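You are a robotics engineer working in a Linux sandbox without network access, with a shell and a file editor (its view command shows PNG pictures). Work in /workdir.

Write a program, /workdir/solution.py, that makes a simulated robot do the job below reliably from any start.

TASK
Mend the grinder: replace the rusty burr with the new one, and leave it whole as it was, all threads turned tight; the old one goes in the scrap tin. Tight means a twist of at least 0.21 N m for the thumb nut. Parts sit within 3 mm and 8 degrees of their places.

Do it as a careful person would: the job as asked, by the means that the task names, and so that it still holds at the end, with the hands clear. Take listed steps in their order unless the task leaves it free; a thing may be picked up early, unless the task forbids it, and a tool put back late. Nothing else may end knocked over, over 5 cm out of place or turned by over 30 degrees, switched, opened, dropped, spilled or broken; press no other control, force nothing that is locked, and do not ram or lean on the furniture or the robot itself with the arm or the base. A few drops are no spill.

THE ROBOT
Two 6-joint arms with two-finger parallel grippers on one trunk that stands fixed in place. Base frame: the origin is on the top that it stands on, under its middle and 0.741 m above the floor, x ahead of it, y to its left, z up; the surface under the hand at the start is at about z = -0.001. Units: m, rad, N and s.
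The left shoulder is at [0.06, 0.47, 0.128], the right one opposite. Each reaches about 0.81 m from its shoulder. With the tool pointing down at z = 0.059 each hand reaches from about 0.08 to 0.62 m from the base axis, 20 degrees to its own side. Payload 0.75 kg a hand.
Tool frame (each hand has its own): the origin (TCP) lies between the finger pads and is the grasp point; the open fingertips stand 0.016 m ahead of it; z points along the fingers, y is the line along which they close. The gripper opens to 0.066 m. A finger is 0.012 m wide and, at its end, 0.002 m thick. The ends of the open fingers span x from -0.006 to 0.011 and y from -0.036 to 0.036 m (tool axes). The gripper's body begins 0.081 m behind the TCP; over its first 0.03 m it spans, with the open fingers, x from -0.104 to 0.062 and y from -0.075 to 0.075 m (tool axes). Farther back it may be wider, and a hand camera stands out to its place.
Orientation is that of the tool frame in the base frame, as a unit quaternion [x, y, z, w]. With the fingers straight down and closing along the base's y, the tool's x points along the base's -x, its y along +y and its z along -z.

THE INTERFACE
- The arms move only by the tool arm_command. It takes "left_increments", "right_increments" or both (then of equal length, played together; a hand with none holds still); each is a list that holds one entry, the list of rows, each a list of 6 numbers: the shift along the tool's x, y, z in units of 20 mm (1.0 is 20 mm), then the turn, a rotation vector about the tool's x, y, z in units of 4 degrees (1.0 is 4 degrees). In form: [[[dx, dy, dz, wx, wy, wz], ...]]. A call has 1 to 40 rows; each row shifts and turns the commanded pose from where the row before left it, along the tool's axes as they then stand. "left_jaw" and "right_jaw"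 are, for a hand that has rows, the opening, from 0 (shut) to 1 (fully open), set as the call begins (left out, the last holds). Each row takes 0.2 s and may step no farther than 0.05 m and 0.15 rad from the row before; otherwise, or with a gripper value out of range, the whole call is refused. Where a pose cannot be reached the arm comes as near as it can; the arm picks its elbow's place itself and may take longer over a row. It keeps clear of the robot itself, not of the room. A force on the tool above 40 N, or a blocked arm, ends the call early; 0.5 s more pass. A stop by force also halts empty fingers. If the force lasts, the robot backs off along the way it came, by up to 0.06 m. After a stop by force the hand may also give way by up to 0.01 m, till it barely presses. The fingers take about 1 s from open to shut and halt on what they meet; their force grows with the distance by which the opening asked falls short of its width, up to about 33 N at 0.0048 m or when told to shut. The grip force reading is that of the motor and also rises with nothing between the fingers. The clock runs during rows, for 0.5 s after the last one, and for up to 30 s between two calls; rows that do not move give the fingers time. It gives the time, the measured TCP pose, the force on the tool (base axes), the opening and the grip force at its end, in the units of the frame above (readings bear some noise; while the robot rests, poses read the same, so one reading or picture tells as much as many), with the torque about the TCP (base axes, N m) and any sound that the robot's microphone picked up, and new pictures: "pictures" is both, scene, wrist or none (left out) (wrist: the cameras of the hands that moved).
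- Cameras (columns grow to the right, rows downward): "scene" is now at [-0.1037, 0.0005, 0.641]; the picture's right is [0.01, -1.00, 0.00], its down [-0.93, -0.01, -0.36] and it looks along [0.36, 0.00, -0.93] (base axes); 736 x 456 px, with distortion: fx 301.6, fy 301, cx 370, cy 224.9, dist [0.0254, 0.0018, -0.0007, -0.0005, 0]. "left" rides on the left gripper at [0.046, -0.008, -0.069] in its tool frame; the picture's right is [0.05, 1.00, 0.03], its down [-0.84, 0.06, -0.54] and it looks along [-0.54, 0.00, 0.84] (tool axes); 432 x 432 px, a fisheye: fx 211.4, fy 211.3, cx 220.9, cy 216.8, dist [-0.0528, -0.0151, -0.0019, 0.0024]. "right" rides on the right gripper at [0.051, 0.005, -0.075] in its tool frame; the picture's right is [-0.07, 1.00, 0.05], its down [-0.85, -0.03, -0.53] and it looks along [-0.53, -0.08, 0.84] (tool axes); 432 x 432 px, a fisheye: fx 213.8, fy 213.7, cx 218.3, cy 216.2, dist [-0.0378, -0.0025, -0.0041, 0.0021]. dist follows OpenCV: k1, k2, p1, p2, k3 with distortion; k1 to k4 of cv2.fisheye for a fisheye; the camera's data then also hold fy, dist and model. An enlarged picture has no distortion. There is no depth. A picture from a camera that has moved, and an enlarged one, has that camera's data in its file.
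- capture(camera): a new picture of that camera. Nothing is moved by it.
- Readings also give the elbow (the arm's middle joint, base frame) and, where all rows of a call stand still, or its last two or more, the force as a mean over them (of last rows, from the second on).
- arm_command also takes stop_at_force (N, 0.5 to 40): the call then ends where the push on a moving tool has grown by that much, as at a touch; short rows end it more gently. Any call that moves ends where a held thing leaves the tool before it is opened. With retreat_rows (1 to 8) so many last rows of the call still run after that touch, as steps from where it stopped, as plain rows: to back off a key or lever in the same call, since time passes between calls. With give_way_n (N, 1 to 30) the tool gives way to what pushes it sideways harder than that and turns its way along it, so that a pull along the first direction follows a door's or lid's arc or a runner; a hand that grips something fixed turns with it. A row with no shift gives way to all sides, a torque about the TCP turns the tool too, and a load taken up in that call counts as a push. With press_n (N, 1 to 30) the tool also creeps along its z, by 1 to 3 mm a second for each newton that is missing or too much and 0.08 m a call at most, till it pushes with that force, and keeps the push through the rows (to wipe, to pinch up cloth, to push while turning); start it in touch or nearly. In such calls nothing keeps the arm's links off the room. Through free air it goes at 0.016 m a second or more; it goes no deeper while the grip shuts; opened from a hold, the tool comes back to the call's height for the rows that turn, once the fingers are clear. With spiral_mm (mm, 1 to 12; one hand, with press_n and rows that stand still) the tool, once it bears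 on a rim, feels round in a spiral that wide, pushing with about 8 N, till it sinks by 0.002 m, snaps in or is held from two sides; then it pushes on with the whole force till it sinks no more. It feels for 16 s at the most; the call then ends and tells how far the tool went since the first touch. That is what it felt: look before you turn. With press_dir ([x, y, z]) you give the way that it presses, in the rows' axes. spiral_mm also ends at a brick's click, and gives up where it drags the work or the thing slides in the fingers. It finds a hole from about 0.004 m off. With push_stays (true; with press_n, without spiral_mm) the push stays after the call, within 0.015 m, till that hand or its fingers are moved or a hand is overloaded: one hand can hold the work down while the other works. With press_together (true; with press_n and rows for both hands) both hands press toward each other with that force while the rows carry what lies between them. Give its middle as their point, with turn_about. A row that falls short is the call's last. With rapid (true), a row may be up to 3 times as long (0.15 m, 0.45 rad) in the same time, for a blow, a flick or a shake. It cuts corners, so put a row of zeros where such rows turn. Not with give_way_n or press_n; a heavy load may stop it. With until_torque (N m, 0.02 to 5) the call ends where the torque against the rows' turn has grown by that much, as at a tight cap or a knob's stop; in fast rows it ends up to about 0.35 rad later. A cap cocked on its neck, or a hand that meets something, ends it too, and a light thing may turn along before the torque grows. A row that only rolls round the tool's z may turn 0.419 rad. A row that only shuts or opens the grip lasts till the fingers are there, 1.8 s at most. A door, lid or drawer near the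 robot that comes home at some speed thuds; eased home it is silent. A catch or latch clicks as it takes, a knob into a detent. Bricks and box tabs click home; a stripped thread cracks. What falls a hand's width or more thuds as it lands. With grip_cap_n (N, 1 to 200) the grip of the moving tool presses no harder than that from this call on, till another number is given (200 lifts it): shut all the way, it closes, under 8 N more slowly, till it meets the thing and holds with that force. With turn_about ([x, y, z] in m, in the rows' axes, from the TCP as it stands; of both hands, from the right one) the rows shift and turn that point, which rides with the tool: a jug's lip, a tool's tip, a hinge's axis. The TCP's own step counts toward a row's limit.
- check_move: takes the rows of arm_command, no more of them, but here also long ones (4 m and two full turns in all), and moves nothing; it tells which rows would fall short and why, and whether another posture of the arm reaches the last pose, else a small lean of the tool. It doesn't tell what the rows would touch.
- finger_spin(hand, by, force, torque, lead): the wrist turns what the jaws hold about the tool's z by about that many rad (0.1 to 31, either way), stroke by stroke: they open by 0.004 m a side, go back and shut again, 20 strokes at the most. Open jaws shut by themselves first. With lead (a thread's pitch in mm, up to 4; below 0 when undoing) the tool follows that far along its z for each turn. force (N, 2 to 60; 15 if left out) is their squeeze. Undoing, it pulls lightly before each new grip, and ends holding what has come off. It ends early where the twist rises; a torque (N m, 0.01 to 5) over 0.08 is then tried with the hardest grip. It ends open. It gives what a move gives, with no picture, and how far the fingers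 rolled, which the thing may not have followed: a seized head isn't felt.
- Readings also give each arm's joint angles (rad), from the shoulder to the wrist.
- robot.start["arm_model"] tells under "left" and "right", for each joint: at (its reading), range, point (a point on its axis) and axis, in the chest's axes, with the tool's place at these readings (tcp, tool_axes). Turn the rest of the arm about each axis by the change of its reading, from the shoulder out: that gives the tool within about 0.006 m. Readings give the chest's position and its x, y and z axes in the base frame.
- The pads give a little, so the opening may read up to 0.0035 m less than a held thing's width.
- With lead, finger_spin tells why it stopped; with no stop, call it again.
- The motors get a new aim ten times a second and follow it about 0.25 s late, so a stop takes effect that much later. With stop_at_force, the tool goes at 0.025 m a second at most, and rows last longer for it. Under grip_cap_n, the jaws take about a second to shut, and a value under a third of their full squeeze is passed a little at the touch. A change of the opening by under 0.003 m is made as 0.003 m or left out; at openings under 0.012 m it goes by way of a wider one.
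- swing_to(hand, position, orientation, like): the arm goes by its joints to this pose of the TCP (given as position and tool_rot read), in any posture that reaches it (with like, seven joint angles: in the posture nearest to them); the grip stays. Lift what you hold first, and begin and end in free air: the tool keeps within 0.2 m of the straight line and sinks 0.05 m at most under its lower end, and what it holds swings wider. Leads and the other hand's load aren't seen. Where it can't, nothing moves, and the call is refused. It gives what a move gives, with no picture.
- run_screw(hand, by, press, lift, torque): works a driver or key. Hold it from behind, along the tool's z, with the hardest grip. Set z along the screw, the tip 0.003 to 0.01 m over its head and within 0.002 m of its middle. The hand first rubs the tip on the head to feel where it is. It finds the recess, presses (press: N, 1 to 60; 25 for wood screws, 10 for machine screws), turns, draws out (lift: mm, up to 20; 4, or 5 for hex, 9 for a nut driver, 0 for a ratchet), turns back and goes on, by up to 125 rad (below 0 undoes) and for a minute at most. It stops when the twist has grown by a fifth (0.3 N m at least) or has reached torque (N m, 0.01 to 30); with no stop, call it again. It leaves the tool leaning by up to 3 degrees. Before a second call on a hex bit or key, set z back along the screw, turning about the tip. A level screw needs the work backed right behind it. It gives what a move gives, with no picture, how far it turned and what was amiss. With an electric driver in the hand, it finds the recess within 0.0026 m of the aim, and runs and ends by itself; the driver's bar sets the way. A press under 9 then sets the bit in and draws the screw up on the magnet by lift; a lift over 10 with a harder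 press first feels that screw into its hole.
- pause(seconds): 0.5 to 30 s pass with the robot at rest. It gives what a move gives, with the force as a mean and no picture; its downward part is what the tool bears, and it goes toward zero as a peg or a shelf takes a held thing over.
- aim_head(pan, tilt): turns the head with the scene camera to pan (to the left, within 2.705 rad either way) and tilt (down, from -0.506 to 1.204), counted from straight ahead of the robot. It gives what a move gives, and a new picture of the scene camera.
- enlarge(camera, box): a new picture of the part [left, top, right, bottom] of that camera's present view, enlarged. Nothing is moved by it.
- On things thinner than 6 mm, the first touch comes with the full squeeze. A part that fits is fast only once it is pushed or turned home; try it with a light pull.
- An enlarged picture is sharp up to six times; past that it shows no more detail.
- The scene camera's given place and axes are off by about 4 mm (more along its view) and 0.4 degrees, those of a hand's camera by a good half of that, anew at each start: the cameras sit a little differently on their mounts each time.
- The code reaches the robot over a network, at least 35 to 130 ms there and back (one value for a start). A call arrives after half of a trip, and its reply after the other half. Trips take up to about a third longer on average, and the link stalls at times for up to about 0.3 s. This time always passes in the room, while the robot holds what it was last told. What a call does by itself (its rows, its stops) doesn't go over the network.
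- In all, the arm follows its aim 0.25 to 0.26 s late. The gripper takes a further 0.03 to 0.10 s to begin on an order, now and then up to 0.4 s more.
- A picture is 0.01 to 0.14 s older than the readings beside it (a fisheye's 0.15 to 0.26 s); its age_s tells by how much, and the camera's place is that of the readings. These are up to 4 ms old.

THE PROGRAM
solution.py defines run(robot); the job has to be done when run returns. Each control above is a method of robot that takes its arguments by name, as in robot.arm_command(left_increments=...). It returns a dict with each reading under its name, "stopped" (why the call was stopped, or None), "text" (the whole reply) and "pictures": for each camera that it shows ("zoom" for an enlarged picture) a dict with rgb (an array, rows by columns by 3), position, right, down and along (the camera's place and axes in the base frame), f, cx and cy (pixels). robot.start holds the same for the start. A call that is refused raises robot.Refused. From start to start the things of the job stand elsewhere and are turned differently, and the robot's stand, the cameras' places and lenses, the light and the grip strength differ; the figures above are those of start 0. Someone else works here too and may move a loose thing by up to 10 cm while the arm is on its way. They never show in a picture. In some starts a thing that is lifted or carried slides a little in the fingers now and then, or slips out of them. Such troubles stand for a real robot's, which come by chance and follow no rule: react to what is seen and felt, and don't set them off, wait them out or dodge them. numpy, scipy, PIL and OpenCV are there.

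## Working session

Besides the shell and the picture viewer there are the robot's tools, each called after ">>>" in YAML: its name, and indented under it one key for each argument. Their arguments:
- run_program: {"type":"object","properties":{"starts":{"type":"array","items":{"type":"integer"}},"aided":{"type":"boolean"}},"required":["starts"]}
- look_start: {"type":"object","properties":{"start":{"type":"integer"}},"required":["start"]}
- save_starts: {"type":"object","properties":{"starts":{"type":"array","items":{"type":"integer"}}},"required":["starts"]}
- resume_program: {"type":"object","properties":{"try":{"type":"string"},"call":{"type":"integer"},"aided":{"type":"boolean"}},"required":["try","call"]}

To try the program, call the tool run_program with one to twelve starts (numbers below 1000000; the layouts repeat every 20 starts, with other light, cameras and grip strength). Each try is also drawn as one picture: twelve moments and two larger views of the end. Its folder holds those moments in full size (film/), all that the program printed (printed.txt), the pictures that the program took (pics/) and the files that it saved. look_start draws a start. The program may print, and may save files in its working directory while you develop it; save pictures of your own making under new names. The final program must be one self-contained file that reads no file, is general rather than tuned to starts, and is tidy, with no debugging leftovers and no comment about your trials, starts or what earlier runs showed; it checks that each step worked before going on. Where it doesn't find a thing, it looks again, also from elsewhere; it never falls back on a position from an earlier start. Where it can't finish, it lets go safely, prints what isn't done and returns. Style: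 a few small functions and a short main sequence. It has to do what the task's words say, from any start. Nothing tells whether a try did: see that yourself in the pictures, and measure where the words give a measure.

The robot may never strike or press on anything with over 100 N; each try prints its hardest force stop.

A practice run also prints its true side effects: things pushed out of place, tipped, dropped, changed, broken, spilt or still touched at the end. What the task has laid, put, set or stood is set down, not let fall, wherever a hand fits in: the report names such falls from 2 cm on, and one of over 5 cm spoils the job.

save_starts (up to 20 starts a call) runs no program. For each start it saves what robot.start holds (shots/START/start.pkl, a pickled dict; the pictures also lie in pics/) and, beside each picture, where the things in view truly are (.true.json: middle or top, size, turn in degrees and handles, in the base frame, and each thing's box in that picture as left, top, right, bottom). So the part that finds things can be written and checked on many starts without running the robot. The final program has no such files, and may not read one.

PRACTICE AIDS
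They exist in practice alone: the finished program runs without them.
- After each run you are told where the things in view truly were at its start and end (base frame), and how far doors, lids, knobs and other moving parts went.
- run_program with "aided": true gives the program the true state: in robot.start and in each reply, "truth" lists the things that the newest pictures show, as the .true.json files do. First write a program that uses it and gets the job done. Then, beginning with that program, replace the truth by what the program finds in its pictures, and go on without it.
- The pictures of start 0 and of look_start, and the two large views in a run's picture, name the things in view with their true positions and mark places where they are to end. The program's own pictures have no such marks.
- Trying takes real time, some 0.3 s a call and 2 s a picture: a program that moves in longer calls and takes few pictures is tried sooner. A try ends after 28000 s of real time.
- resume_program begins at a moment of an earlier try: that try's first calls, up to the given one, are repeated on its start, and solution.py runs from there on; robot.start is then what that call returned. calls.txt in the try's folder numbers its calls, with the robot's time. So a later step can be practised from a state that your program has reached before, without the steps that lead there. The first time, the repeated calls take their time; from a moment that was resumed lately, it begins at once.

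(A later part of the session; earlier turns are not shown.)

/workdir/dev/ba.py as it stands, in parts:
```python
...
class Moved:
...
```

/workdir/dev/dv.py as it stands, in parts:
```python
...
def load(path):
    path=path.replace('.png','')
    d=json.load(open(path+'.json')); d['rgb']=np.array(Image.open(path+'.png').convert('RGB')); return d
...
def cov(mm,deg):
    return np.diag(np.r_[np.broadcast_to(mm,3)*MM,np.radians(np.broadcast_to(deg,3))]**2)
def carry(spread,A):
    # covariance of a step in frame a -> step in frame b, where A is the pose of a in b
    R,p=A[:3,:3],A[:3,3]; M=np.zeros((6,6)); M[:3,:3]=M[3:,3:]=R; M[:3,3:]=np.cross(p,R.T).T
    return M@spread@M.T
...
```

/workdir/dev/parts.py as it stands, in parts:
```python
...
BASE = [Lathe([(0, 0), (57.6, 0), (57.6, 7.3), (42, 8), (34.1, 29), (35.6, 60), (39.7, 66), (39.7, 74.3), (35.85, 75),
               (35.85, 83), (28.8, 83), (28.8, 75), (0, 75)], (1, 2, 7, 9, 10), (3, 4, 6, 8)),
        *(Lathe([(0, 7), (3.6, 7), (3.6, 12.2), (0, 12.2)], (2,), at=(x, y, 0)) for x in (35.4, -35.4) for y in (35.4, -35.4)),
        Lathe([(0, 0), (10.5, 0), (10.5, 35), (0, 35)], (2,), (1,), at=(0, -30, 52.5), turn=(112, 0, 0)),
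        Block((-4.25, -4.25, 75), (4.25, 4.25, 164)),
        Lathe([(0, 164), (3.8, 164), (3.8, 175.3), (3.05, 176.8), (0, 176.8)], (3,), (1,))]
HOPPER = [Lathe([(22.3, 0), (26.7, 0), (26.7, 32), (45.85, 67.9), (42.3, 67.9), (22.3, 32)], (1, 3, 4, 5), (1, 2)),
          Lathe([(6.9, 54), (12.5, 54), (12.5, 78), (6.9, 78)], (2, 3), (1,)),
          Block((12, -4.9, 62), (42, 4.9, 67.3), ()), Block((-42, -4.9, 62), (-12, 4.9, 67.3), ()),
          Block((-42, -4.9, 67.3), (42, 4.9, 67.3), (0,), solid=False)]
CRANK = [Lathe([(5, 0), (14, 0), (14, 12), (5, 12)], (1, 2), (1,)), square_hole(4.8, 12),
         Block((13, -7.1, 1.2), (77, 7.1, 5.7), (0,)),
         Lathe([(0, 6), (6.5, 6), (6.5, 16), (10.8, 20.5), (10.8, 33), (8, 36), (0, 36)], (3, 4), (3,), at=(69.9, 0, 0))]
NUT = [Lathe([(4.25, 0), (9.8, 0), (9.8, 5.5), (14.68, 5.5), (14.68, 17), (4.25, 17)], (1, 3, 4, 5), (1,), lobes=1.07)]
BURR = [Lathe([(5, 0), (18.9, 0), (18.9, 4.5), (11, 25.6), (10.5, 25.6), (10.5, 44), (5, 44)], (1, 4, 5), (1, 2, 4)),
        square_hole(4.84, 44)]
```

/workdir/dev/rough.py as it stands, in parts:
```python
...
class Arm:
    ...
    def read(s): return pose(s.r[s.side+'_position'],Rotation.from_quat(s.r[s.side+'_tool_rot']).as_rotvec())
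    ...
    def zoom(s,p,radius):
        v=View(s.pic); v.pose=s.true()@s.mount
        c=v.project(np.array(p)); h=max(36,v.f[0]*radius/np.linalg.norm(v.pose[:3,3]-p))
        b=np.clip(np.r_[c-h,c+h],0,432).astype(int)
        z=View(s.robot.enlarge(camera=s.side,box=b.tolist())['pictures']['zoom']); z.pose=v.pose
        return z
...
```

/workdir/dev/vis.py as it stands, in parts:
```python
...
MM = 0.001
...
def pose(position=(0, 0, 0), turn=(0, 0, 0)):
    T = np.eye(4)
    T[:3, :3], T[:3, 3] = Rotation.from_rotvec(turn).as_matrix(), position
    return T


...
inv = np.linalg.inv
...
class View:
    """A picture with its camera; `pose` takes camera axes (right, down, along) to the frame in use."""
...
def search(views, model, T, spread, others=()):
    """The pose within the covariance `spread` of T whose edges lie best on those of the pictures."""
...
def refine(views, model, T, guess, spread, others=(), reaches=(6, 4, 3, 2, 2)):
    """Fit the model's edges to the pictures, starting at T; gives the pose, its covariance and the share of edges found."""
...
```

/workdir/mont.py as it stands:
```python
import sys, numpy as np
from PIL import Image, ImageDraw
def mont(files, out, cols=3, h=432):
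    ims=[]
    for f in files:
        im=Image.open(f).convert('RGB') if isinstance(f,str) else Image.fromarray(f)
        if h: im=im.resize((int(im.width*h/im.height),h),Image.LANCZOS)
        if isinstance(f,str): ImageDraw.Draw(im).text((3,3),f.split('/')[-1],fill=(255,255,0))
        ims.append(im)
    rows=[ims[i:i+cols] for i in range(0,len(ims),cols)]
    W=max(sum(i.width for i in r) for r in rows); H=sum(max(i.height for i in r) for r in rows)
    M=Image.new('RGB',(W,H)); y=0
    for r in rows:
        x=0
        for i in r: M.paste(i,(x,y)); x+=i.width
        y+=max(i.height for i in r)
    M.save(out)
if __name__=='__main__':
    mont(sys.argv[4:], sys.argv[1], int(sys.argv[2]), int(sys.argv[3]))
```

>>> run_program:
  starts: [4,16,9,18,7]
  aided: true

```text
start 4: the program ran to its end; ended at 148 s after 138 calls; force stops 0; side effects: none; picture: runs/009_start4/film.png
truly, at the start (base frame, m): new burr middle [0.135, -0.167, 0.022], turned 141.0 degrees; brass hopper middle [0.216, -0.067, 0.114], turned -84.0 degrees; grinder handle middle [0.219, -0.101, 0.171], turned -84.0 degrees; thumb nut middle [0.216, -0.067, 0.173], turned -84.0 degrees; rusty burr middle [0.216, -0.067, 0.097], turned -84.0 degrees; scrap tin top [0.303, 0.194, 0.004], turned -121.0 degrees; leaflet middle [0.442, -0.202, 0.132], turned -79.0 degrees; scrap tin middle [0.303, 0.194, 0.014], turned -121.0 degrees
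truly, at the end (base frame, m): new burr middle [0.135, -0.167, 0.022], turned 141.0 degrees; brass hopper middle [0.216, -0.067, 0.114], turned -84.0 degrees; grinder handle middle [0.219, -0.101, 0.171], turned -84.0 degrees; thumb nut middle [0.216, -0.067, 0.173], turned -84.0 degrees; rusty burr middle [0.216, -0.067, 0.097], turned -84.0 degrees; scrap tin top [0.303, 0.194, 0.004], turned -121.0 degrees; leaflet middle [0.442, -0.202, 0.132], turned -79.0 degrees; scrap tin middle [0.303, 0.194, 0.014], turned -121.0 degrees
 "joint angles": [1.286, 0.059, 0.0, 1.445, -0.003, 1.641, -0.262], "ft_force": [-1.7, 6.8, -3.3], "ft_torque": [0.24, 0.05, 0.03]}
OBS {"side": "left", "f": 371.8, "c": [425.8, 21.6], "position": [0.155, 0.1472, 0.1043], "tool_rot": [0.438, 0.862, -0.121, 0.225], "joint angles": [1.412, -0.234, 0.0, 2.351, -0.396, 0.588, 0.752], "ft_force": [0.7, -1.7, 4.1], "ft_torque": [0.2, 0.06, 0.09]}
OBS {"side": "left", "f": 575.6, "c": [73.6, 44.2], "position": [0.1294, 0.1334, 0.2591], "tool_rot": [0.718, 0.696, 0.001, -0.002], "joint angles": [1.368, -0.044, 0.0, 1.52, 0.0, 1.672, -0.236], "ft_force": [-1.6, 6.4, -4.9], "ft_torque": [-0.04, 0.07, 0.02]}
OBS {"side": "left", "f": 100.7, "c": [215.8, 215.8], "position": [0.1782, 0.1127, 0.1113], "tool_rot": [0.616, 0.788, -0.004, 0.007], "joint angles": [1.251, 0.115, 0.0, 1.824, 0.0, 1.187, -0.075], "ft_force": [1.8, -2.8, 3.5], "ft_torque": [0.23, 0.03, -0.04]}
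OBS {"side": "left", "f": 473.0, "c": [140.1, 277.5], "position": [0.1719, 0.016, 0.2688], "tool_rot": [0.747, 0.665, 0.001, -0.002], "joint angles": [1.33, 0.454, 0.0, 0.789, 0.0, 1.906, -0.358], "ft_force": [-0.3, 2.0, -1.5], "ft_torque": [0.13, 0.04, -0.04]}
OBS {"side": "left", "f": 217.8, "c": [467.0, -35.3], "position": [0.1804, 0.1778, 0.1101], "tool_rot": [0.317, 0.949, -0.008, 0.006], "joint angles": [1.178, -0.072, 0.0, 2.059, 0.003, 1.134, 0.532], "ft_force": [0.0, -1.1, 4.4], "ft_torque": [0.22, 0.05, -0.03]}
OBS {"side": "left", "f": 580.6, "c": [395.0, 135.6], "position": [0.1938, 0.1481, 0.2412], "tool_rot": [0.562, 0.817, -0.071, 0.104], "joint angles": [1.173, -0.199, 0.0, 1.768, 0.007, 1.321, -0.033], "ft_force": [4.0, -8.1, 3.2], "ft_torque": [0.14, 0.09, -0.01]}
OBS {"side": "left", "f": 160.8, "c": [344.7, 87.0], "position": [0.1743, 0.1339, 0.1343], "tool_rot": [0.627, 0.779, -0.004, 0.005], "joint angles": [1.241, 0.026, 0.0, 1.857, 0.002, 1.248, -0.117], "ft_force": [0.3, -0.9, 3.8], "ft_torque": [0.29, 0.0, -0.02]}
OBS {"side": "left", "f": 585.2, "c": [64.7, 217.1], "position": [0.1319, 0.1118, 0.2572], "tool_rot": [0.727, 0.675, -0.094, 0.086], "joint angles": [1.33, -0.138, 0.0, 1.651, 0.08, 1.388, -0.319], "ft_force": [1.3, -6.9, 3.1], "ft_torque": [0.21, -0.03, -0.03]}
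OBS {"side": "left", "f": 172.8, "c": [370.4, 61.3], "position": [0.1826, 0.1201, 0.1102], "tool_rot": [0.558, 0.83, 0.002, 0.001], "joint angles": [1.237, 0.108, 0.0, 1.836, -0.005, 1.197, 0.054], "ft_force": [0.8, -0.9, 3.6], "ft_torque": [0.18, 0.17, 0.01]}

start 16: the program ran to its end; ended at 141 s after 138 calls; force stops 0; side effects: none; picture: runs/009_start16/film.png
truly, at the start (base frame, m): new burr middle [0.335, -0.169, 0.018], turned -132.0 degrees; brass hopper middle [0.379, -0.031, 0.11], turned -92.0 degrees; grinder handle middle [0.378, -0.066, 0.165], turned -92.0 degrees; thumb nut middle [0.379, -0.031, 0.172], turned -160.0 degrees; rusty burr middle [0.379, -0.031, 0.093], turned -92.0 degrees; scrap tin top [0.291, 0.19, 0.0], turned -92.0 degrees; scrap tin middle [0.291, 0.19, 0.01], turned -92.0 degrees
truly, at the end (base frame, m): new burr middle [0.335, -0.169, 0.018], turned -132.0 degrees; brass hopper middle [0.379, -0.031, 0.11], turned -92.0 degrees; grinder handle middle [0.378, -0.066, 0.165], turned -92.0 degrees; thumb nut middle [0.379, -0.031, 0.172], turned -160.0 degrees; rusty burr middle [0.379, -0.031, 0.093], turned -92.0 degrees; scrap tin top [0.291, 0.19, 0.0], turned -92.0 degrees; scrap tin middle [0.291, 0.19, 0.01], turned -92.0 degrees
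nt angles": [1.031, 0.148, 0.0, 1.372, 0.122, 1.407, -0.504], "ft_force": [-3.2, 5.6, -3.1], "ft_torque": [0.27, 0.05, -0.04]}
OBS {"side": "left", "f": 363.4, "c": [358.7, 20.0], "position": [0.3228, 0.1532, 0.1333], "tool_rot": [0.473, 0.871, -0.062, 0.121], "joint angles": [0.866, 0.051, 0.0, 1.855, 0.035, 0.965, -0.148], "ft_force": [0.1, 0.0, 4.1], "ft_torque": [0.2, 0.21, 0.01]}
OBS {"side": "left", "f": 182.4, "c": [391.1, 391.1], "position": [0.3623, 0.0529, 0.2821], "tool_rot": [0.374, 0.893, -0.097, 0.229], "joint angles": [0.977, 0.222, 0.0, 1.182, -0.093, 1.243, 0.192], "ft_force": [-3.5, 6.6, -5.0], "ft_torque": [-0.19, -0.03, -0.04]}
OBS {"side": "left", "f": 452.0, "c": [352.8, -70.2], "position": [0.2808, 0.2301, 0.1215], "tool_rot": [0.474, 0.87, -0.062, 0.116], "joint angles": [0.796, -0.195, 0.0, 2.176, 0.065, 0.904, -0.236], "ft_force": [-1.0, -0.1, 3.2], "ft_torque": [0.22, 0.16, -0.04]}
OBS {"side": "left", "f": 504.8, "c": [318.6, 154.9], "position": [0.3559, 0.1074, 0.2459], "tool_rot": [0.55, 0.835, 0.001, -0.003], "joint angles": [0.887, 0.422, 0.0, 0.92, 0.0, 1.806, -0.278], "ft_force": [-4.1, 5.2, -4.4], "ft_torque": [-0.19, -0.06, 0.02]}
OBS {"side": "left", "f": 207.8, "c": [445.4, -13.7], "position": [0.2865, 0.1896, 0.1072], "tool_rot": [0.262, 0.956, -0.037, 0.126], "joint angles": [0.948, -0.058, 0.0, 2.08, -0.131, 0.881, 0.483], "ft_force": [0.4, -0.3, 2.6], "ft_torque": [0.16, 0.22, 0.06]}
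OBS {"side": "left", "f": 532.0, "c": [373.0, 273.4], "position": [0.3623, 0.1295, 0.2603], "tool_rot": [0.519, 0.846, -0.066, 0.104], "joint angles": [0.813, 0.178, 0.0, 1.255, 0.073, 1.475, -0.288], "ft_force": [-4.9, 5.2, -4.0], "ft_torque": [-0.02, -0.07, 0.02]}
OBS {"side": "left", "f": 204.5, "c": [438.5, -6.9], "position": [0.3251, 0.2078, 0.1148], "tool_rot": [0.313, 0.94, -0.045, 0.125], "joint angles": [0.799, -0.042, 0.0, 2.035, -0.045, 0.885, 0.18], "ft_force": [1.0, 0.1, 3.4], "ft_torque": [0.12, 0.22, 0.04]}
OBS {"side": "left", "f": 564.2, "c": [82.8, 138.2], "position": [0.2814, 0.1167, 0.2597], "tool_rot": [0.651, 0.759, 0.0, -0.002], "joint angles": [1.011, 0.215, 0.0, 1.185, 0.0, 1.745, -0.41], "ft_force": [-3.9, 6.4, -5.4], "ft_torque": [-0.11, -0.07, -0.05]}
OBS {"side": "left", "f": 100.7, "c": [215.8, 215.8], "position": [0.3461, 0.1634, 0.0918], "tool_rot": [0.631, 0.776, 0.0, 0.001], "joint angles": [0.82, 0.278, 0.0, 1.665, -0.002, 1.197, -0.545], "ft_force": [2.0, -1.4, 3.6], "ft_torque": [0.15, 0.18, 0.01]}

start 9: the program ran to its end; ended at 155 s after 138 calls; force stops 0; side effects: none; picture: runs/009_start9/film.png
truly, at the start (base frame, m): new burr middle [0.248, -0.194, 0.019], turned -35.0 degrees; brass hopper middle [0.323, -0.072, 0.111], turned -95.0 degrees; grinder handle middle [0.32, -0.105, 0.168], turned -95.0 degrees; thumb nut middle [0.323, -0.072, 0.17], turned -95.0 degrees; rusty burr middle [0.323, -0.072, 0.094], turned -95.0 degrees; scrap tin top [0.315, 0.206, 0.001], turned -121.0 degrees; leaflet middle [0.504, -0.321, 0.129], turned -86.0 degrees; scrap tin middle [0.315, 0.206, 0.011], turned -121.0 degrees
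truly, at the end (base frame, m): new burr middle [0.248, -0.194, 0.019], turned -35.0 degrees; brass hopper middle [0.323, -0.072, 0.111], turned -95.0 degrees; grinder handle middle [0.32, -0.105, 0.168], turned -95.0 degrees; thumb nut middle [0.323, -0.072, 0.17], turned -95.0 degrees; rusty burr middle [0.323, -0.072, 0.094], turned -95.0 degrees; scrap tin top [0.315, 0.206, 0.001], turned -121.0 degrees; leaflet middle [0.504, -0.321, 0.129], turned -86.0 degrees; scrap tin middle [0.315, 0.206, 0.011], turned -121.0 degrees
4, 0.001], "joint angles": [1.084, 0.501, 0.0, 0.808, 0.0, 1.838, 2.541], "ft_force": [-3.8, 7.6, -5.1], "ft_torque": [-0.02, 0.14, -0.05]}
OBS {"side": "left", "f": 469.3, "c": [98.5, 66.4], "position": [0.2485, 0.1326, 0.1148], "tool_rot": [0.71, 0.657, -0.18, 0.178], "joint angles": [0.894, -0.054, 0.0, 2.117, 0.497, 0.745, -1.068], "ft_force": [1.1, 0.0, 4.4], "ft_torque": [0.21, 0.13, -0.15]}
OBS {"side": "left", "f": 232.7, "c": [498.9, 498.9], "position": [0.2623, 0.1424, 0.2436], "tool_rot": [-0.517, 0.856, 0.004, 0.001], "joint angles": [1.018, 0.094, 0.0, 1.401, 0.0, 1.653, 2.103], "ft_force": [-3.3, 4.9, -2.4], "ft_torque": [0.08, 0.07, -0.02]}
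OBS {"side": "left", "f": 215.9, "c": [462.9, -31.3], "position": [0.235, 0.1712, 0.1192], "tool_rot": [0.332, 0.943, -0.007, 0.006], "joint angles": [1.04, 0.012, 0.0, 1.929, 0.003, 1.185, 0.361], "ft_force": [0.8, -1.0, 4.3], "ft_torque": [0.22, 0.13, -0.01]}
OBS {"side": "left", "f": 525.2, "c": [455.9, 156.1], "position": [0.2758, 0.1178, 0.2672], "tool_rot": [0.436, 0.9, 0.003, -0.006], "joint angles": [1.021, 0.213, 0.0, 1.162, 0.002, 1.782, 0.119], "ft_force": [-3.4, 4.5, -5.6], "ft_torque": [0.11, 0.04, 0.01]}
OBS {"side": "left", "f": 216.3, "c": [463.6, -32.0], "position": [0.2687, 0.1691, 0.1151], "tool_rot": [0.405, 0.914, -0.004, 0.007], "joint angles": [0.963, 0.079, 0.0, 1.859, 0.0, 1.189, 0.129], "ft_force": [2.0, -2.9, 2.9], "ft_torque": [0.16, 0.13, 0.0]}
OBS {"side": "left", "f": 395.2, "c": [45.5, 384.7], "position": [0.2072, -0.0327, 0.2664], "tool_rot": [0.56, 0.819, -0.07, 0.101], "joint angles": [1.293, 0.473, 0.0, 0.784, -0.021, 1.641, 0.089], "ft_force": [1.0, -0.3, 1.0], "ft_torque": [0.21, 0.09, 0.02]}
OBS {"side": "left", "f": 152.9, "c": [327.8, 103.9], "position": [0.2878, 0.1217, 0.1017], "tool_rot": [0.693, 0.721, -0.002, 0.007], "joint angles": [0.991, 0.25, 0.0, 1.672, 0.0, 1.206, -0.541], "ft_force": [1.0, -2.6, 3.3], "ft_torque": [0.19, 0.12, 0.0]}
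OBS {"side": "left", "f": 188.5, "c": [27.7, 404.0], "position": [0.2249, -0.0319, 0.2579], "tool_rot": [0.591, 0.768, -0.151, 0.198], "joint angles": [1.241, 0.257, 0.0, 1.213, 0.035, 1.171, -0.077], "ft_force": [-2.4, 9.5, -4.7], "ft_torque": [-0.08, -0.1, 0.01]}
OBS {"side": "left", "f": 286.0, "c": [422.3, 109.8], "position": [0.3167, 0.098, 0.1013], "tool_rot": [0.519, 0.815, -0.136, 0.219], "joint angles": [0.923, 0.108, 0.0, 1.967, 0.185, 0.564, -0.344], "ft_force": [0.2, -0.9, 3.6], "ft_torque": [0.17, 0.16, -0.03]}

start 18: the program ran to its end; ended at 152 s after 138 calls; force stops 0; side effects: none; picture: runs/009_start18/film.png
truly, at the start (base frame, m): new burr middle [0.412, -0.168, 0.021], turned 45.0 degrees; brass hopper middle [0.348, -0.03, 0.113], turned -86.0 degrees; grinder handle middle [0.35, -0.064, 0.17], turned -86.0 degrees; thumb nut middle [0.348, -0.03, 0.172], turned -86.0 degrees; rusty burr middle [0.348, -0.03, 0.096], turned -86.0 degrees; scrap tin top [0.228, 0.162, 0.003], turned -125.0 degrees; leaflet middle [0.578, -0.178, 0.131], turned -95.0 degrees
truly, at the end (base frame, m): new burr middle [0.412, -0.168, 0.021], turned 45.0 degrees; brass hopper middle [0.348, -0.03, 0.113], turned -86.0 degrees; grinder handle middle [0.35, -0.064, 0.17], turned -86.0 degrees; thumb nut middle [0.348, -0.03, 0.172], turned -86.0 degrees; rusty burr middle [0.348, -0.03, 0.096], turned -86.0 degrees; scrap tin top [0.228, 0.162, 0.003], turned -125.0 degrees; scrap tin middle [0.228, 0.162, 0.013], turned -125.0 degrees
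 "joint angles": [0.897, 0.12, 0.0, 1.293, -0.089, 1.497, 0.349], "ft_force": [-2.5, 3.6, -4.7], "ft_torque": [0.12, 0.19, 0.02]}
OBS {"side": "left", "f": 185.6, "c": [397.7, 33.9], "position": [0.2855, 0.1591, 0.1019], "tool_rot": [0.448, 0.884, -0.061, 0.12], "joint angles": [0.944, 0.009, 0.0, 2.021, -0.002, 0.843, 0.005], "ft_force": [1.9, -0.8, 3.7], "ft_torque": [0.13, 0.15, 0.06]}
OBS {"side": "left", "f": 293.8, "c": [223.5, 456.4], "position": [0.3237, 0.0346, 0.2752], "tool_rot": [0.461, 0.852, -0.118, 0.217], "joint angles": [1.033, 0.194, 0.0, 1.244, -0.019, 1.204, 0.044], "ft_force": [-4.0, 8.9, -4.9], "ft_torque": [-0.07, 0.01, -0.04]}
OBS {"side": "left", "f": 168.6, "c": [361.3, 70.4], "position": [0.2417, 0.2073, 0.1017], "tool_rot": [0.52, 0.854, -0.002, 0.004], "joint angles": [0.965, -0.044, 0.0, 2.058, 0.002, 1.119, -0.129], "ft_force": [1.1, -2.0, 4.0], "ft_torque": [0.23, 0.07, 0.0]}
OBS {"side": "left", "f": 473.6, "c": [469.0, 124.6], "position": [0.2558, 0.1545, 0.2522], "tool_rot": [0.221, 0.975, 0.001, -0.002], "joint angles": [1.016, 0.047, 0.0, 1.433, 0.0, 1.665, 0.569], "ft_force": [-3.8, 7.3, -5.5], "ft_torque": [-0.21, -0.06, -0.02]}
OBS {"side": "left", "f": 100.7, "c": [215.8, 215.8], "position": [0.3421, 0.1576, 0.1286], "tool_rot": [0.265, 0.956, -0.031, 0.12], "joint angles": [0.876, 0.106, 0.0, 1.798, -0.099, 1.005, 0.379], "ft_force": [1.0, -1.2, 3.7], "ft_torque": [0.11, 0.18, 0.02]}
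OBS {"side": "left", "f": 541.6, "c": [215.8, 102.9], "position": [0.2708, 0.1104, 0.2498], "tool_rot": [0.513, 0.859, 0.0, -0.004], "joint angles": [1.038, 0.211, 0.0, 1.225, 0.003, 1.714, -0.038], "ft_force": [-4.1, 7.5, -6.5], "ft_torque": [-0.1, -0.17, 0.07]}
OBS {"side": "left", "f": 359.7, "c": [89.5, -3.2], "position": [0.2808, 0.158, 0.1323], "tool_rot": [0.69, 0.711, -0.09, 0.099], "joint angles": [0.873, -0.01, 0.0, 1.932, 0.187, 1.009, -0.752], "ft_force": [0.6, -0.6, 4.3], "ft_torque": [0.23, 0.04, -0.03]}
OBS {"side": "left", "f": 440.5, "c": [499.2, 91.4], "position": [0.264, 0.1897, 0.2437], "tool_rot": [0.255, 0.967, 0.002, -0.002], "joint angles": [0.941, -0.038, 0.0, 1.564, 0.0, 1.621, 0.424], "ft_force": [-4.4, 6.0, -6.1], "ft_torque": [-0.2, -0.03, -0.04]}
OBS {"side": "left", "f": 396.8, "c": [235.1, -62.2], "position": [0.2316, 0.1792, 0.1091], "tool_rot": [0.505, 0.853, -0.067, 0.114], "joint angles": [1.033, -0.145, 0.0, 2.169, 0.01, 0.853, -0.045], "ft_force": [0.5, -1.1, 3.5], "ft_torque": [0.15, 0.13, 0.04]}

start 7: the program ran to its end; ended at 148 s after 138 calls; force stops 0; side effects: none; picture: runs/009_start7/film.png
truly, at the start (base frame, m): new burr middle [0.223, -0.089, 0.013], turned -138.0 degrees; brass hopper middle [0.331, -0.108, 0.105], turned -86.0 degrees; grinder handle middle [0.333, -0.142, 0.16], turned -86.0 degrees; thumb nut middle [0.331, -0.108, 0.166], turned 179.0 degrees; rusty burr middle [0.331, -0.108, 0.088], turned -86.0 degrees; scrap tin top [0.234, 0.152, -0.005], turned -93.0 degrees; leaflet middle [0.544, -0.388, 0.123], turned -98.0 degrees
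truly, at the end (base frame, m): new burr middle [0.223, -0.089, 0.013], turned -138.0 degrees; brass hopper middle [0.331, -0.108, 0.105], turned -86.0 degrees; grinder handle middle [0.333, -0.142, 0.16], turned -86.0 degrees; thumb nut middle [0.331, -0.108, 0.166], turned 179.0 degrees; rusty burr middle [0.331, -0.108, 0.088], turned -86.0 degrees; scrap tin top [0.234, 0.152, -0.005], turned -93.0 degrees; leaflet middle [0.544, -0.388, 0.123], turned -98.0 degrees; scrap tin middle [0.234, 0.152, 0.005], turned -93.0 degrees
732, -0.001, -0.001], "joint angles": [1.15, 0.354, 0.0, 1.025, 0.0, 1.765, -0.349], "ft_force": [-4.3, 10.3, -5.5], "ft_torque": [0.08, -0.03, 0.01]}
OBS {"side": "left", "f": 321.7, "c": [498.3, 40.7], "position": [0.2435, 0.1382, 0.1123], "tool_rot": [0.339, 0.932, -0.046, 0.123], "joint angles": [1.121, -0.007, 0.0, 2.0, -0.133, 0.911, 0.49], "ft_force": [0.0, -1.0, 3.8], "ft_torque": [0.13, 0.13, 0.02]}
OBS {"side": "left", "f": 509.4, "c": [230.0, 81.8], "position": [0.256, 0.0575, 0.2181], "tool_rot": [0.586, 0.81, 0.002, -0.005], "joint angles": [1.127, 0.356, 0.0, 1.117, 0.0, 1.681, -0.126], "ft_force": [4.1, -9.2, 3.9], "ft_torque": [0.17, 0.15, -0.03]}
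OBS {"side": "left", "f": 205.3, "c": [440.0, -8.3], "position": [0.2593, 0.1341, 0.1136], "tool_rot": [0.297, 0.955, -0.006, 0.007], "joint angles": [1.035, 0.154, 0.0, 1.765, 0.0, 1.204, 0.429], "ft_force": [0.2, -0.2, 5.2], "ft_torque": [0.18, 0.11, -0.02]}
OBS {"side": "left", "f": 297.8, "c": [502.5, 336.1], "position": [0.2761, 0.0622, 0.2517], "tool_rot": [0.089, 0.996, 0.003, -0.002], "joint angles": [1.084, 0.4, 0.0, 0.935, 0.002, 1.815, 0.906], "ft_force": [-4.2, 9.1, -4.6], "ft_torque": [-0.07, -0.02, 0.0]}
OBS {"side": "left", "f": 200.8, "c": [430.4, 1.3], "position": [0.2297, 0.1073, 0.0979], "tool_rot": [0.424, 0.905, -0.006, 0.007], "joint angles": [1.133, 0.202, 0.0, 1.752, 0.0, 1.169, 0.255], "ft_force": [0.6, -0.2, 3.3], "ft_torque": [0.17, 0.14, 0.0]}
OBS {"side": "left", "f": 563.3, "c": [491.9, 195.0], "position": [0.2651, 0.1025, 0.278], "tool_rot": [0.345, 0.939, 0.002, -0.002], "joint angles": [1.061, 0.248, 0.0, 1.077, 0.0, 1.824, 0.356], "ft_force": [-4.8, 8.9, -6.3], "ft_torque": [-0.14, -0.13, 0.01]}
OBS {"side": "left", "f": 175.7, "c": [376.6, 55.1], "position": [0.227, 0.0932, 0.0953], "tool_rot": [0.498, 0.867, -0.008, 0.01], "joint angles": [1.154, 0.237, 0.0, 1.712, 0.0, 1.169, 0.108], "ft_force": [0.3, -0.9, 1.9], "ft_torque": [0.17, 0.13, 0.04]}
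OBS {"side": "left", "f": 468.3, "c": [-26.2, 206.7], "position": [0.2225, 0.0303, 0.2551], "tool_rot": [0.776, 0.63, 0.002, -0.005], "joint angles": [1.216, 0.44, 0.0, 0.857, 0.0, 1.854, -0.562], "ft_force": [-3.9, 9.0, -6.4], "ft_torque": [-0.08, 0.04, 0.01]}
OBS {"side": "left", "f": 148.4, "c": [113.6, 113.6], "position": [0.292, 0.0746, 0.0957], "tool_rot": [0.702, 0.712, -0.005, 0.012], "joint angles": [1.038, 0.38, 0.0, 1.492, 0.002, 1.244, -0.518], "ft_force": [0.7, -1.0, 3.1], "ft_torque": [0.14, 0.09, -0.02]}
```

```bash
cd /workdir/dev; cat > em.py <<'EOF'
from dv import *
exec(open('parts.py').read())
from ba import Moved
def stack(*items): return [Moved(sh,pose(Z*z*MM)) for m,z in items for sh in m]
M=stack((BASE,0),(HOPPER,75),(BURR,75),(CRANK[:1],153))
OTH=stack((CRANK[1:],153),(NUT,165))
out={}
for st in (4,16,9,18,7):
    d=f'../runs/009_start{st}'; L=open(d+'/printed.txt').read().splitlines()
    G=np.array(json.loads(L[0][2:])); am=json.loads(L[1][6:]); obs=[json.loads(l[4:]) for l in L if l.startswith('OBS')]
    zs=sorted(glob.glob(d+'/pics/*zoom.png')); assert len(zs)==len(obs)
    res=[]; last={}
    for o,z in zip(obs,zs):
        v=View(load(z)); Tr=pose(o['position'],Rotation.from_quat(o['tool_rot']).as_rotvec())
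        if v.f[0]<190: continue
        S=carry(cov(7,3.5),inv(G)@Tr); oth=[(OTH,G)]
        T=search([v],M,G,S,oth); oth=[(OTH,T)]
        T,C,q=refine([v],M,T,G,S,oth)
        Tt=G@inv(T)@Tr; Ct=carry(C,inv(Tr)@T)
        dp=(Tt[:3,3]-Tr[:3,3])*1000; dr=np.degrees(Rotation.from_matrix(Tt[:3,:3]@Tr[:3,:3].T).as_rotvec())
        res.append(dict(o,Tr=Tr,Tt=Tt,q=q,C=Ct))
        if st in (4,16): print(st,o['side'][0],np.round(np.delete(o['joint angles'],2),2),f'{q:.2f}',dp.round(1),dr.round(1),(np.sqrt(np.diag(Ct))*[1e3,1e3,1e3,57,57,57]).round(1))
    out[st]=(G,am,res)
pickle.dump(out,open('em.pkl','wb'))
EOF
time python3 em.py
```

```text
4 r [ 1.11 -0.47  1.99  0.    1.62 -0.54] 0.93 [-1.  -1.8  2.6] [ 1.1  2.6 -0.9] [0.8 1.2 0.5 0.1 0.2 0.3]
4 r [ 1.3  -0.36  1.87 -0.    1.64  0.01] 0.93 [-2.3 -2.6  2.9] [ 0.7  2.7 -1.2] [0.6 1.  0.4 0.1 0.1 0.3]
4 r [ 0.96 -0.42  1.95 -0.    1.62  0.03] 0.57 [-1.3  0.5  2.6] [ 1.4  2.6 -1.4] [1.2 1.6 0.6 0.2 0.2 0.4]
4 r [ 1.03 -0.24  2.17  0.    1.2   0.4 ] 0.43 [-3.6  4.5  6.3] [-0.1 -1.5 -0.3] [1.7 1.5 1.  0.3 0.3 0.7]
4 r [ 1.28 -0.32  1.87  0.    1.61  1.24] 0.59 [-1.7 -2.8  2.9] [ 0.9  2.5 -1.3] [1.4 1.3 0.6 0.2 0.2 0.4]
4 r [ 0.92 -0.39  2.42  0.    1.11  0.14] 0.50 [  0.2 -11.9 -13.1] [ 0.5 -1.2 -0.2] [2.5 3.1 0.9 0.2 0.2 0.9]
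4 r [ 1.21 -0.11  1.58  0.    1.68 -0.42] 0.91 [-1.4 -2.5  3.5] [ 0.9  2.6 -1. ] [0.5 0.5 0.3 0.1 0.1 0.2]
4 r [ 0.86 -0.35  2.29 -0.    1.19 -0.01] 0.37 [-3.2 -5.4 -0.4] [ 1.7 -4.2  1.3] [2.4 3.  1.8 0.4 0.4 0.9]
4 r [ 1.34 -0.1   1.49  0.    1.75  0.36] 0.91 [-1.6 -3.2  3.4] [ 0.6  2.6 -1. ] [0.4 0.5 0.3 0.1 0.1 0.2]
4 r [1.21 0.24 1.24 0.   1.68 0.17] 0.92 [-1.2 -2.5  3.9] [ 1.   2.6 -0.9] [0.3 0.3 0.4 0.1 0.1 0.3]
4 r [ 1.07 -0.29  2.28  0.    1.13  0.58] 0.32 [ -9.    0.1 -12.7] [-10.4  -5.5   6.6] [2.  2.3 0.9 0.2 0.3 0.9]
4 r [ 1.16 -0.43  1.93  0.    1.65  2.11] 0.91 [-1.  -2.3  2.1] [ 1.2  2.3 -1.1] [0.7 0.6 0.3 0.1 0.1 0.2]
4 r [ 1.14 -0.27  1.82  0.    1.59 -2.42] 0.92 [-0.8 -3.   3. ] [ 1.   2.3 -0.9] [1.  0.9 0.4 0.1 0.1 0.4]
4 r [ 1.06 -0.23  2.26 -0.    1.1   0.28] 0.51 [-3.5 -0.5  1.7] [ 1.6  2.2 -3.1] [1.7 2.2 0.8 0.2 0.3 0.9]
4 r [ 1.22 -0.32  1.83  0.03  1.38 -0.12] 0.90 [-1.6 -2.6  3. ] [ 1.   2.9 -1.1] [0.5 0.6 0.3 0.1 0.1 0.2]
4 l [ 1.29  0.06  1.44 -0.    1.64 -0.26] 0.90 [2.2 0.3 4. ] [ 1.5 -2.7 -3.6] [0.6 0.9 0.4 0.1 0.1 0.3]
4 l [ 1.41 -0.23  2.35 -0.4   0.59  0.75] 0.81 [-2.8 -5.   2.9] [ 1.3 -3.9 -4.2] [0.9 2.8 0.9 0.4 0.2 0.6]
4 l [ 1.37 -0.04  1.52  0.    1.67 -0.24] 0.91 [2.3 0.3 4.2] [ 1.3 -2.8 -3.4] [0.8 1.1 0.4 0.1 0.1 0.3]
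4 l [ 1.33  0.45  0.79  0.    1.91 -0.36] 0.82 [-0.6  0.3  3.7] [ 1.4 -2.6 -2.8] [0.5 0.4 0.4 0.1 0.1 0.3]
4 l [ 1.18 -0.07  2.06  0.    1.13  0.53] 0.44 [ 1.6 -2.  -1.1] [ 0.9 -3.  -4.7] [2.  2.2 1.2 0.2 0.3 0.7]
4 l [ 1.17 -0.2   1.77  0.01  1.32 -0.03] 0.83 [ 0.5 -0.1  3.3] [ 2.1 -3.1 -3.2] [0.6 1.3 0.4 0.1 0.1 0.3]
4 l [ 1.33 -0.14  1.65  0.08  1.39 -0.32] 0.81 [2.2 1.5 2.8] [ 1.3 -3.5 -3.6] [0.9 0.9 0.4 0.1 0.1 0.3]
16 r [ 0.72 -0.04  1.59  0.    1.59 -0.55] 0.90 [ 2.1 -1.9  1.4] [-1.2  0.9  2.3] [0.5 1.2 0.5 0.1 0.1 0.3]
16 r [ 0.78 -0.17  2.15  0.    1.15  0.21] 0.62 [-1.5 -1.1  0.9] [-1.2  0.4  1.6] [1.6 2.9 0.9 0.2 0.2 0.7]
16 r [0.81 0.26 1.05 0.   1.84 0.55] 0.71 [ 3.3 -3.3  1.3] [-1.4  0.4  2.4] [1.  1.  0.7 0.2 0.1 0.4]
16 r [ 0.56 -0.02  2.05  0.15  0.87 -0.55] 0.78 [-3.1 -1.7 -0.2] [-1.1  0.2  1.8] [1.4 3.  1.  0.3 0.3 0.8]
16 r [ 0.75 -0.09  1.67  0.11  1.34 -0.45] 0.90 [ 2.3 -2.4  0.5] [-1.5  0.2  2.5] [0.5 0.9 0.3 0.1 0.1 0.3]
16 r [ 0.71 -0.23  2.26  0.42  0.71 -0.86] 0.82 [-1.8 -0.1  0. ] [-1.3 -0.2  2.1] [0.6 1.6 0.4 0.3 0.2 0.4]
16 r [ 0.93  0.02  1.62  0.12  1.   -0.26] 0.89 [ 3.  -3.1 -0.9] [-1.9 -0.7  2.4] [0.4 0.5 0.4 0.2 0.1 0.3]
16 r [ 0.9  -0.09  1.66 -0.    1.59 -1.  ] 0.27 [ 0.  -6.1 -3. ] [-0.3  0.1  2.3] [1.8 1.3 1.  0.2 0.3 0.4]
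16 r [ 0.72 -0.26  2.41  0.22  0.5  -0.39] 0.92 [-2.  -0.1  0.1] [-2.  -0.1  1.9] [0.7 2.2 0.6 0.3 0.2 0.5]
16 r [ 0.8   0.19  1.25  0.    1.71 -0.44] 0.90 [ 3.6 -2.4  1.5] [-1.3  0.7  2.6] [0.5 0.9 0.4 0.1 0.1 0.3]
16 r [ 0.68 -0.14  2.18  0.    1.1   0.29] 0.25 [-2.8 -2.2 -4.8] [-4.1  5.2  0.1] [3.2 2.6 1.  0.2 0.2 0.8]
16 r [ 0.87  0.    1.44 -0.    1.71  0.41] 0.58 [ 3.2 -3.1  1.7] [-1.4  0.5  2.2] [1.1 1.3 0.5 0.1 0.2 0.4]
16 r [ 1.08  0.33  1.09  0.    1.74 -0.4 ] 0.67 [ 4.4 -2.   1.5] [-1.5  0.4  2.2] [0.7 0.5 0.4 0.1 0.1 0.3]
16 r [ 0.64  0.04  1.85 -0.    1.22 -0.22] 0.55 [-4.  -1.9 -0.1] [-0.8  0.5  1.1] [1.6 2.5 1.  0.2 0.3 0.7]
16 l [ 1.03  0.15  1.37  0.12  1.41 -0.5 ] 0.73 [-1.1 -7.5 -4.3] [-1.1 -1.3  3. ] [0.7 0.7 0.4 0.1 0.1 0.3]
16 l [ 0.87  0.05  1.86  0.04  0.96 -0.15] 0.81 [ 1.6 -7.9 -4.3] [-1.5 -1.4  2.3] [0.7 2.  0.6 0.2 0.2 0.6]
16 l [ 0.8  -0.2   2.18  0.06  0.9  -0.24] 0.83 [ 5.6 -4.9 -4. ] [-1.2 -1.5  1.5] [0.9 3.  0.8 0.2 0.2 0.6]
16 l [ 0.89  0.42  0.92  0.    1.81 -0.28] 0.87 [ 0.9 -7.6 -5.9] [-0.7 -2.3  3.1] [0.4 0.6 0.3 0.1 0.1 0.2]
16 l [ 0.95 -0.06  2.08 -0.13  0.88  0.48] 0.37 [ -8.5   3.3 -11.8] [-4.  -1.3 -9. ] [2.8 4.9 1.8 0.6 0.4 1.2]
16 l [ 0.81  0.18  1.25  0.07  1.48 -0.29] 0.80 [ 2.  -8.  -4.2] [-1.  -1.5  3.1] [0.6 0.7 0.4 0.1 0.1 0.3]
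16 l [ 0.8  -0.04  2.04 -0.04  0.88  0.18] 0.34 [ 3.3 -6.2 -3.7] [-1.5 -2.2  1.7] [3.2 3.8 2.1 0.5 0.4 1.1]
16 l [ 1.01  0.22  1.18  0.    1.74 -0.41] 0.88 [-0.1 -6.8 -6. ] [-1.  -2.2  3. ] [0.6 0.8 0.3 0.1 0.1 0.3]
real	2m11.157s
user	2m7.197s
sys	0m3.978s
```

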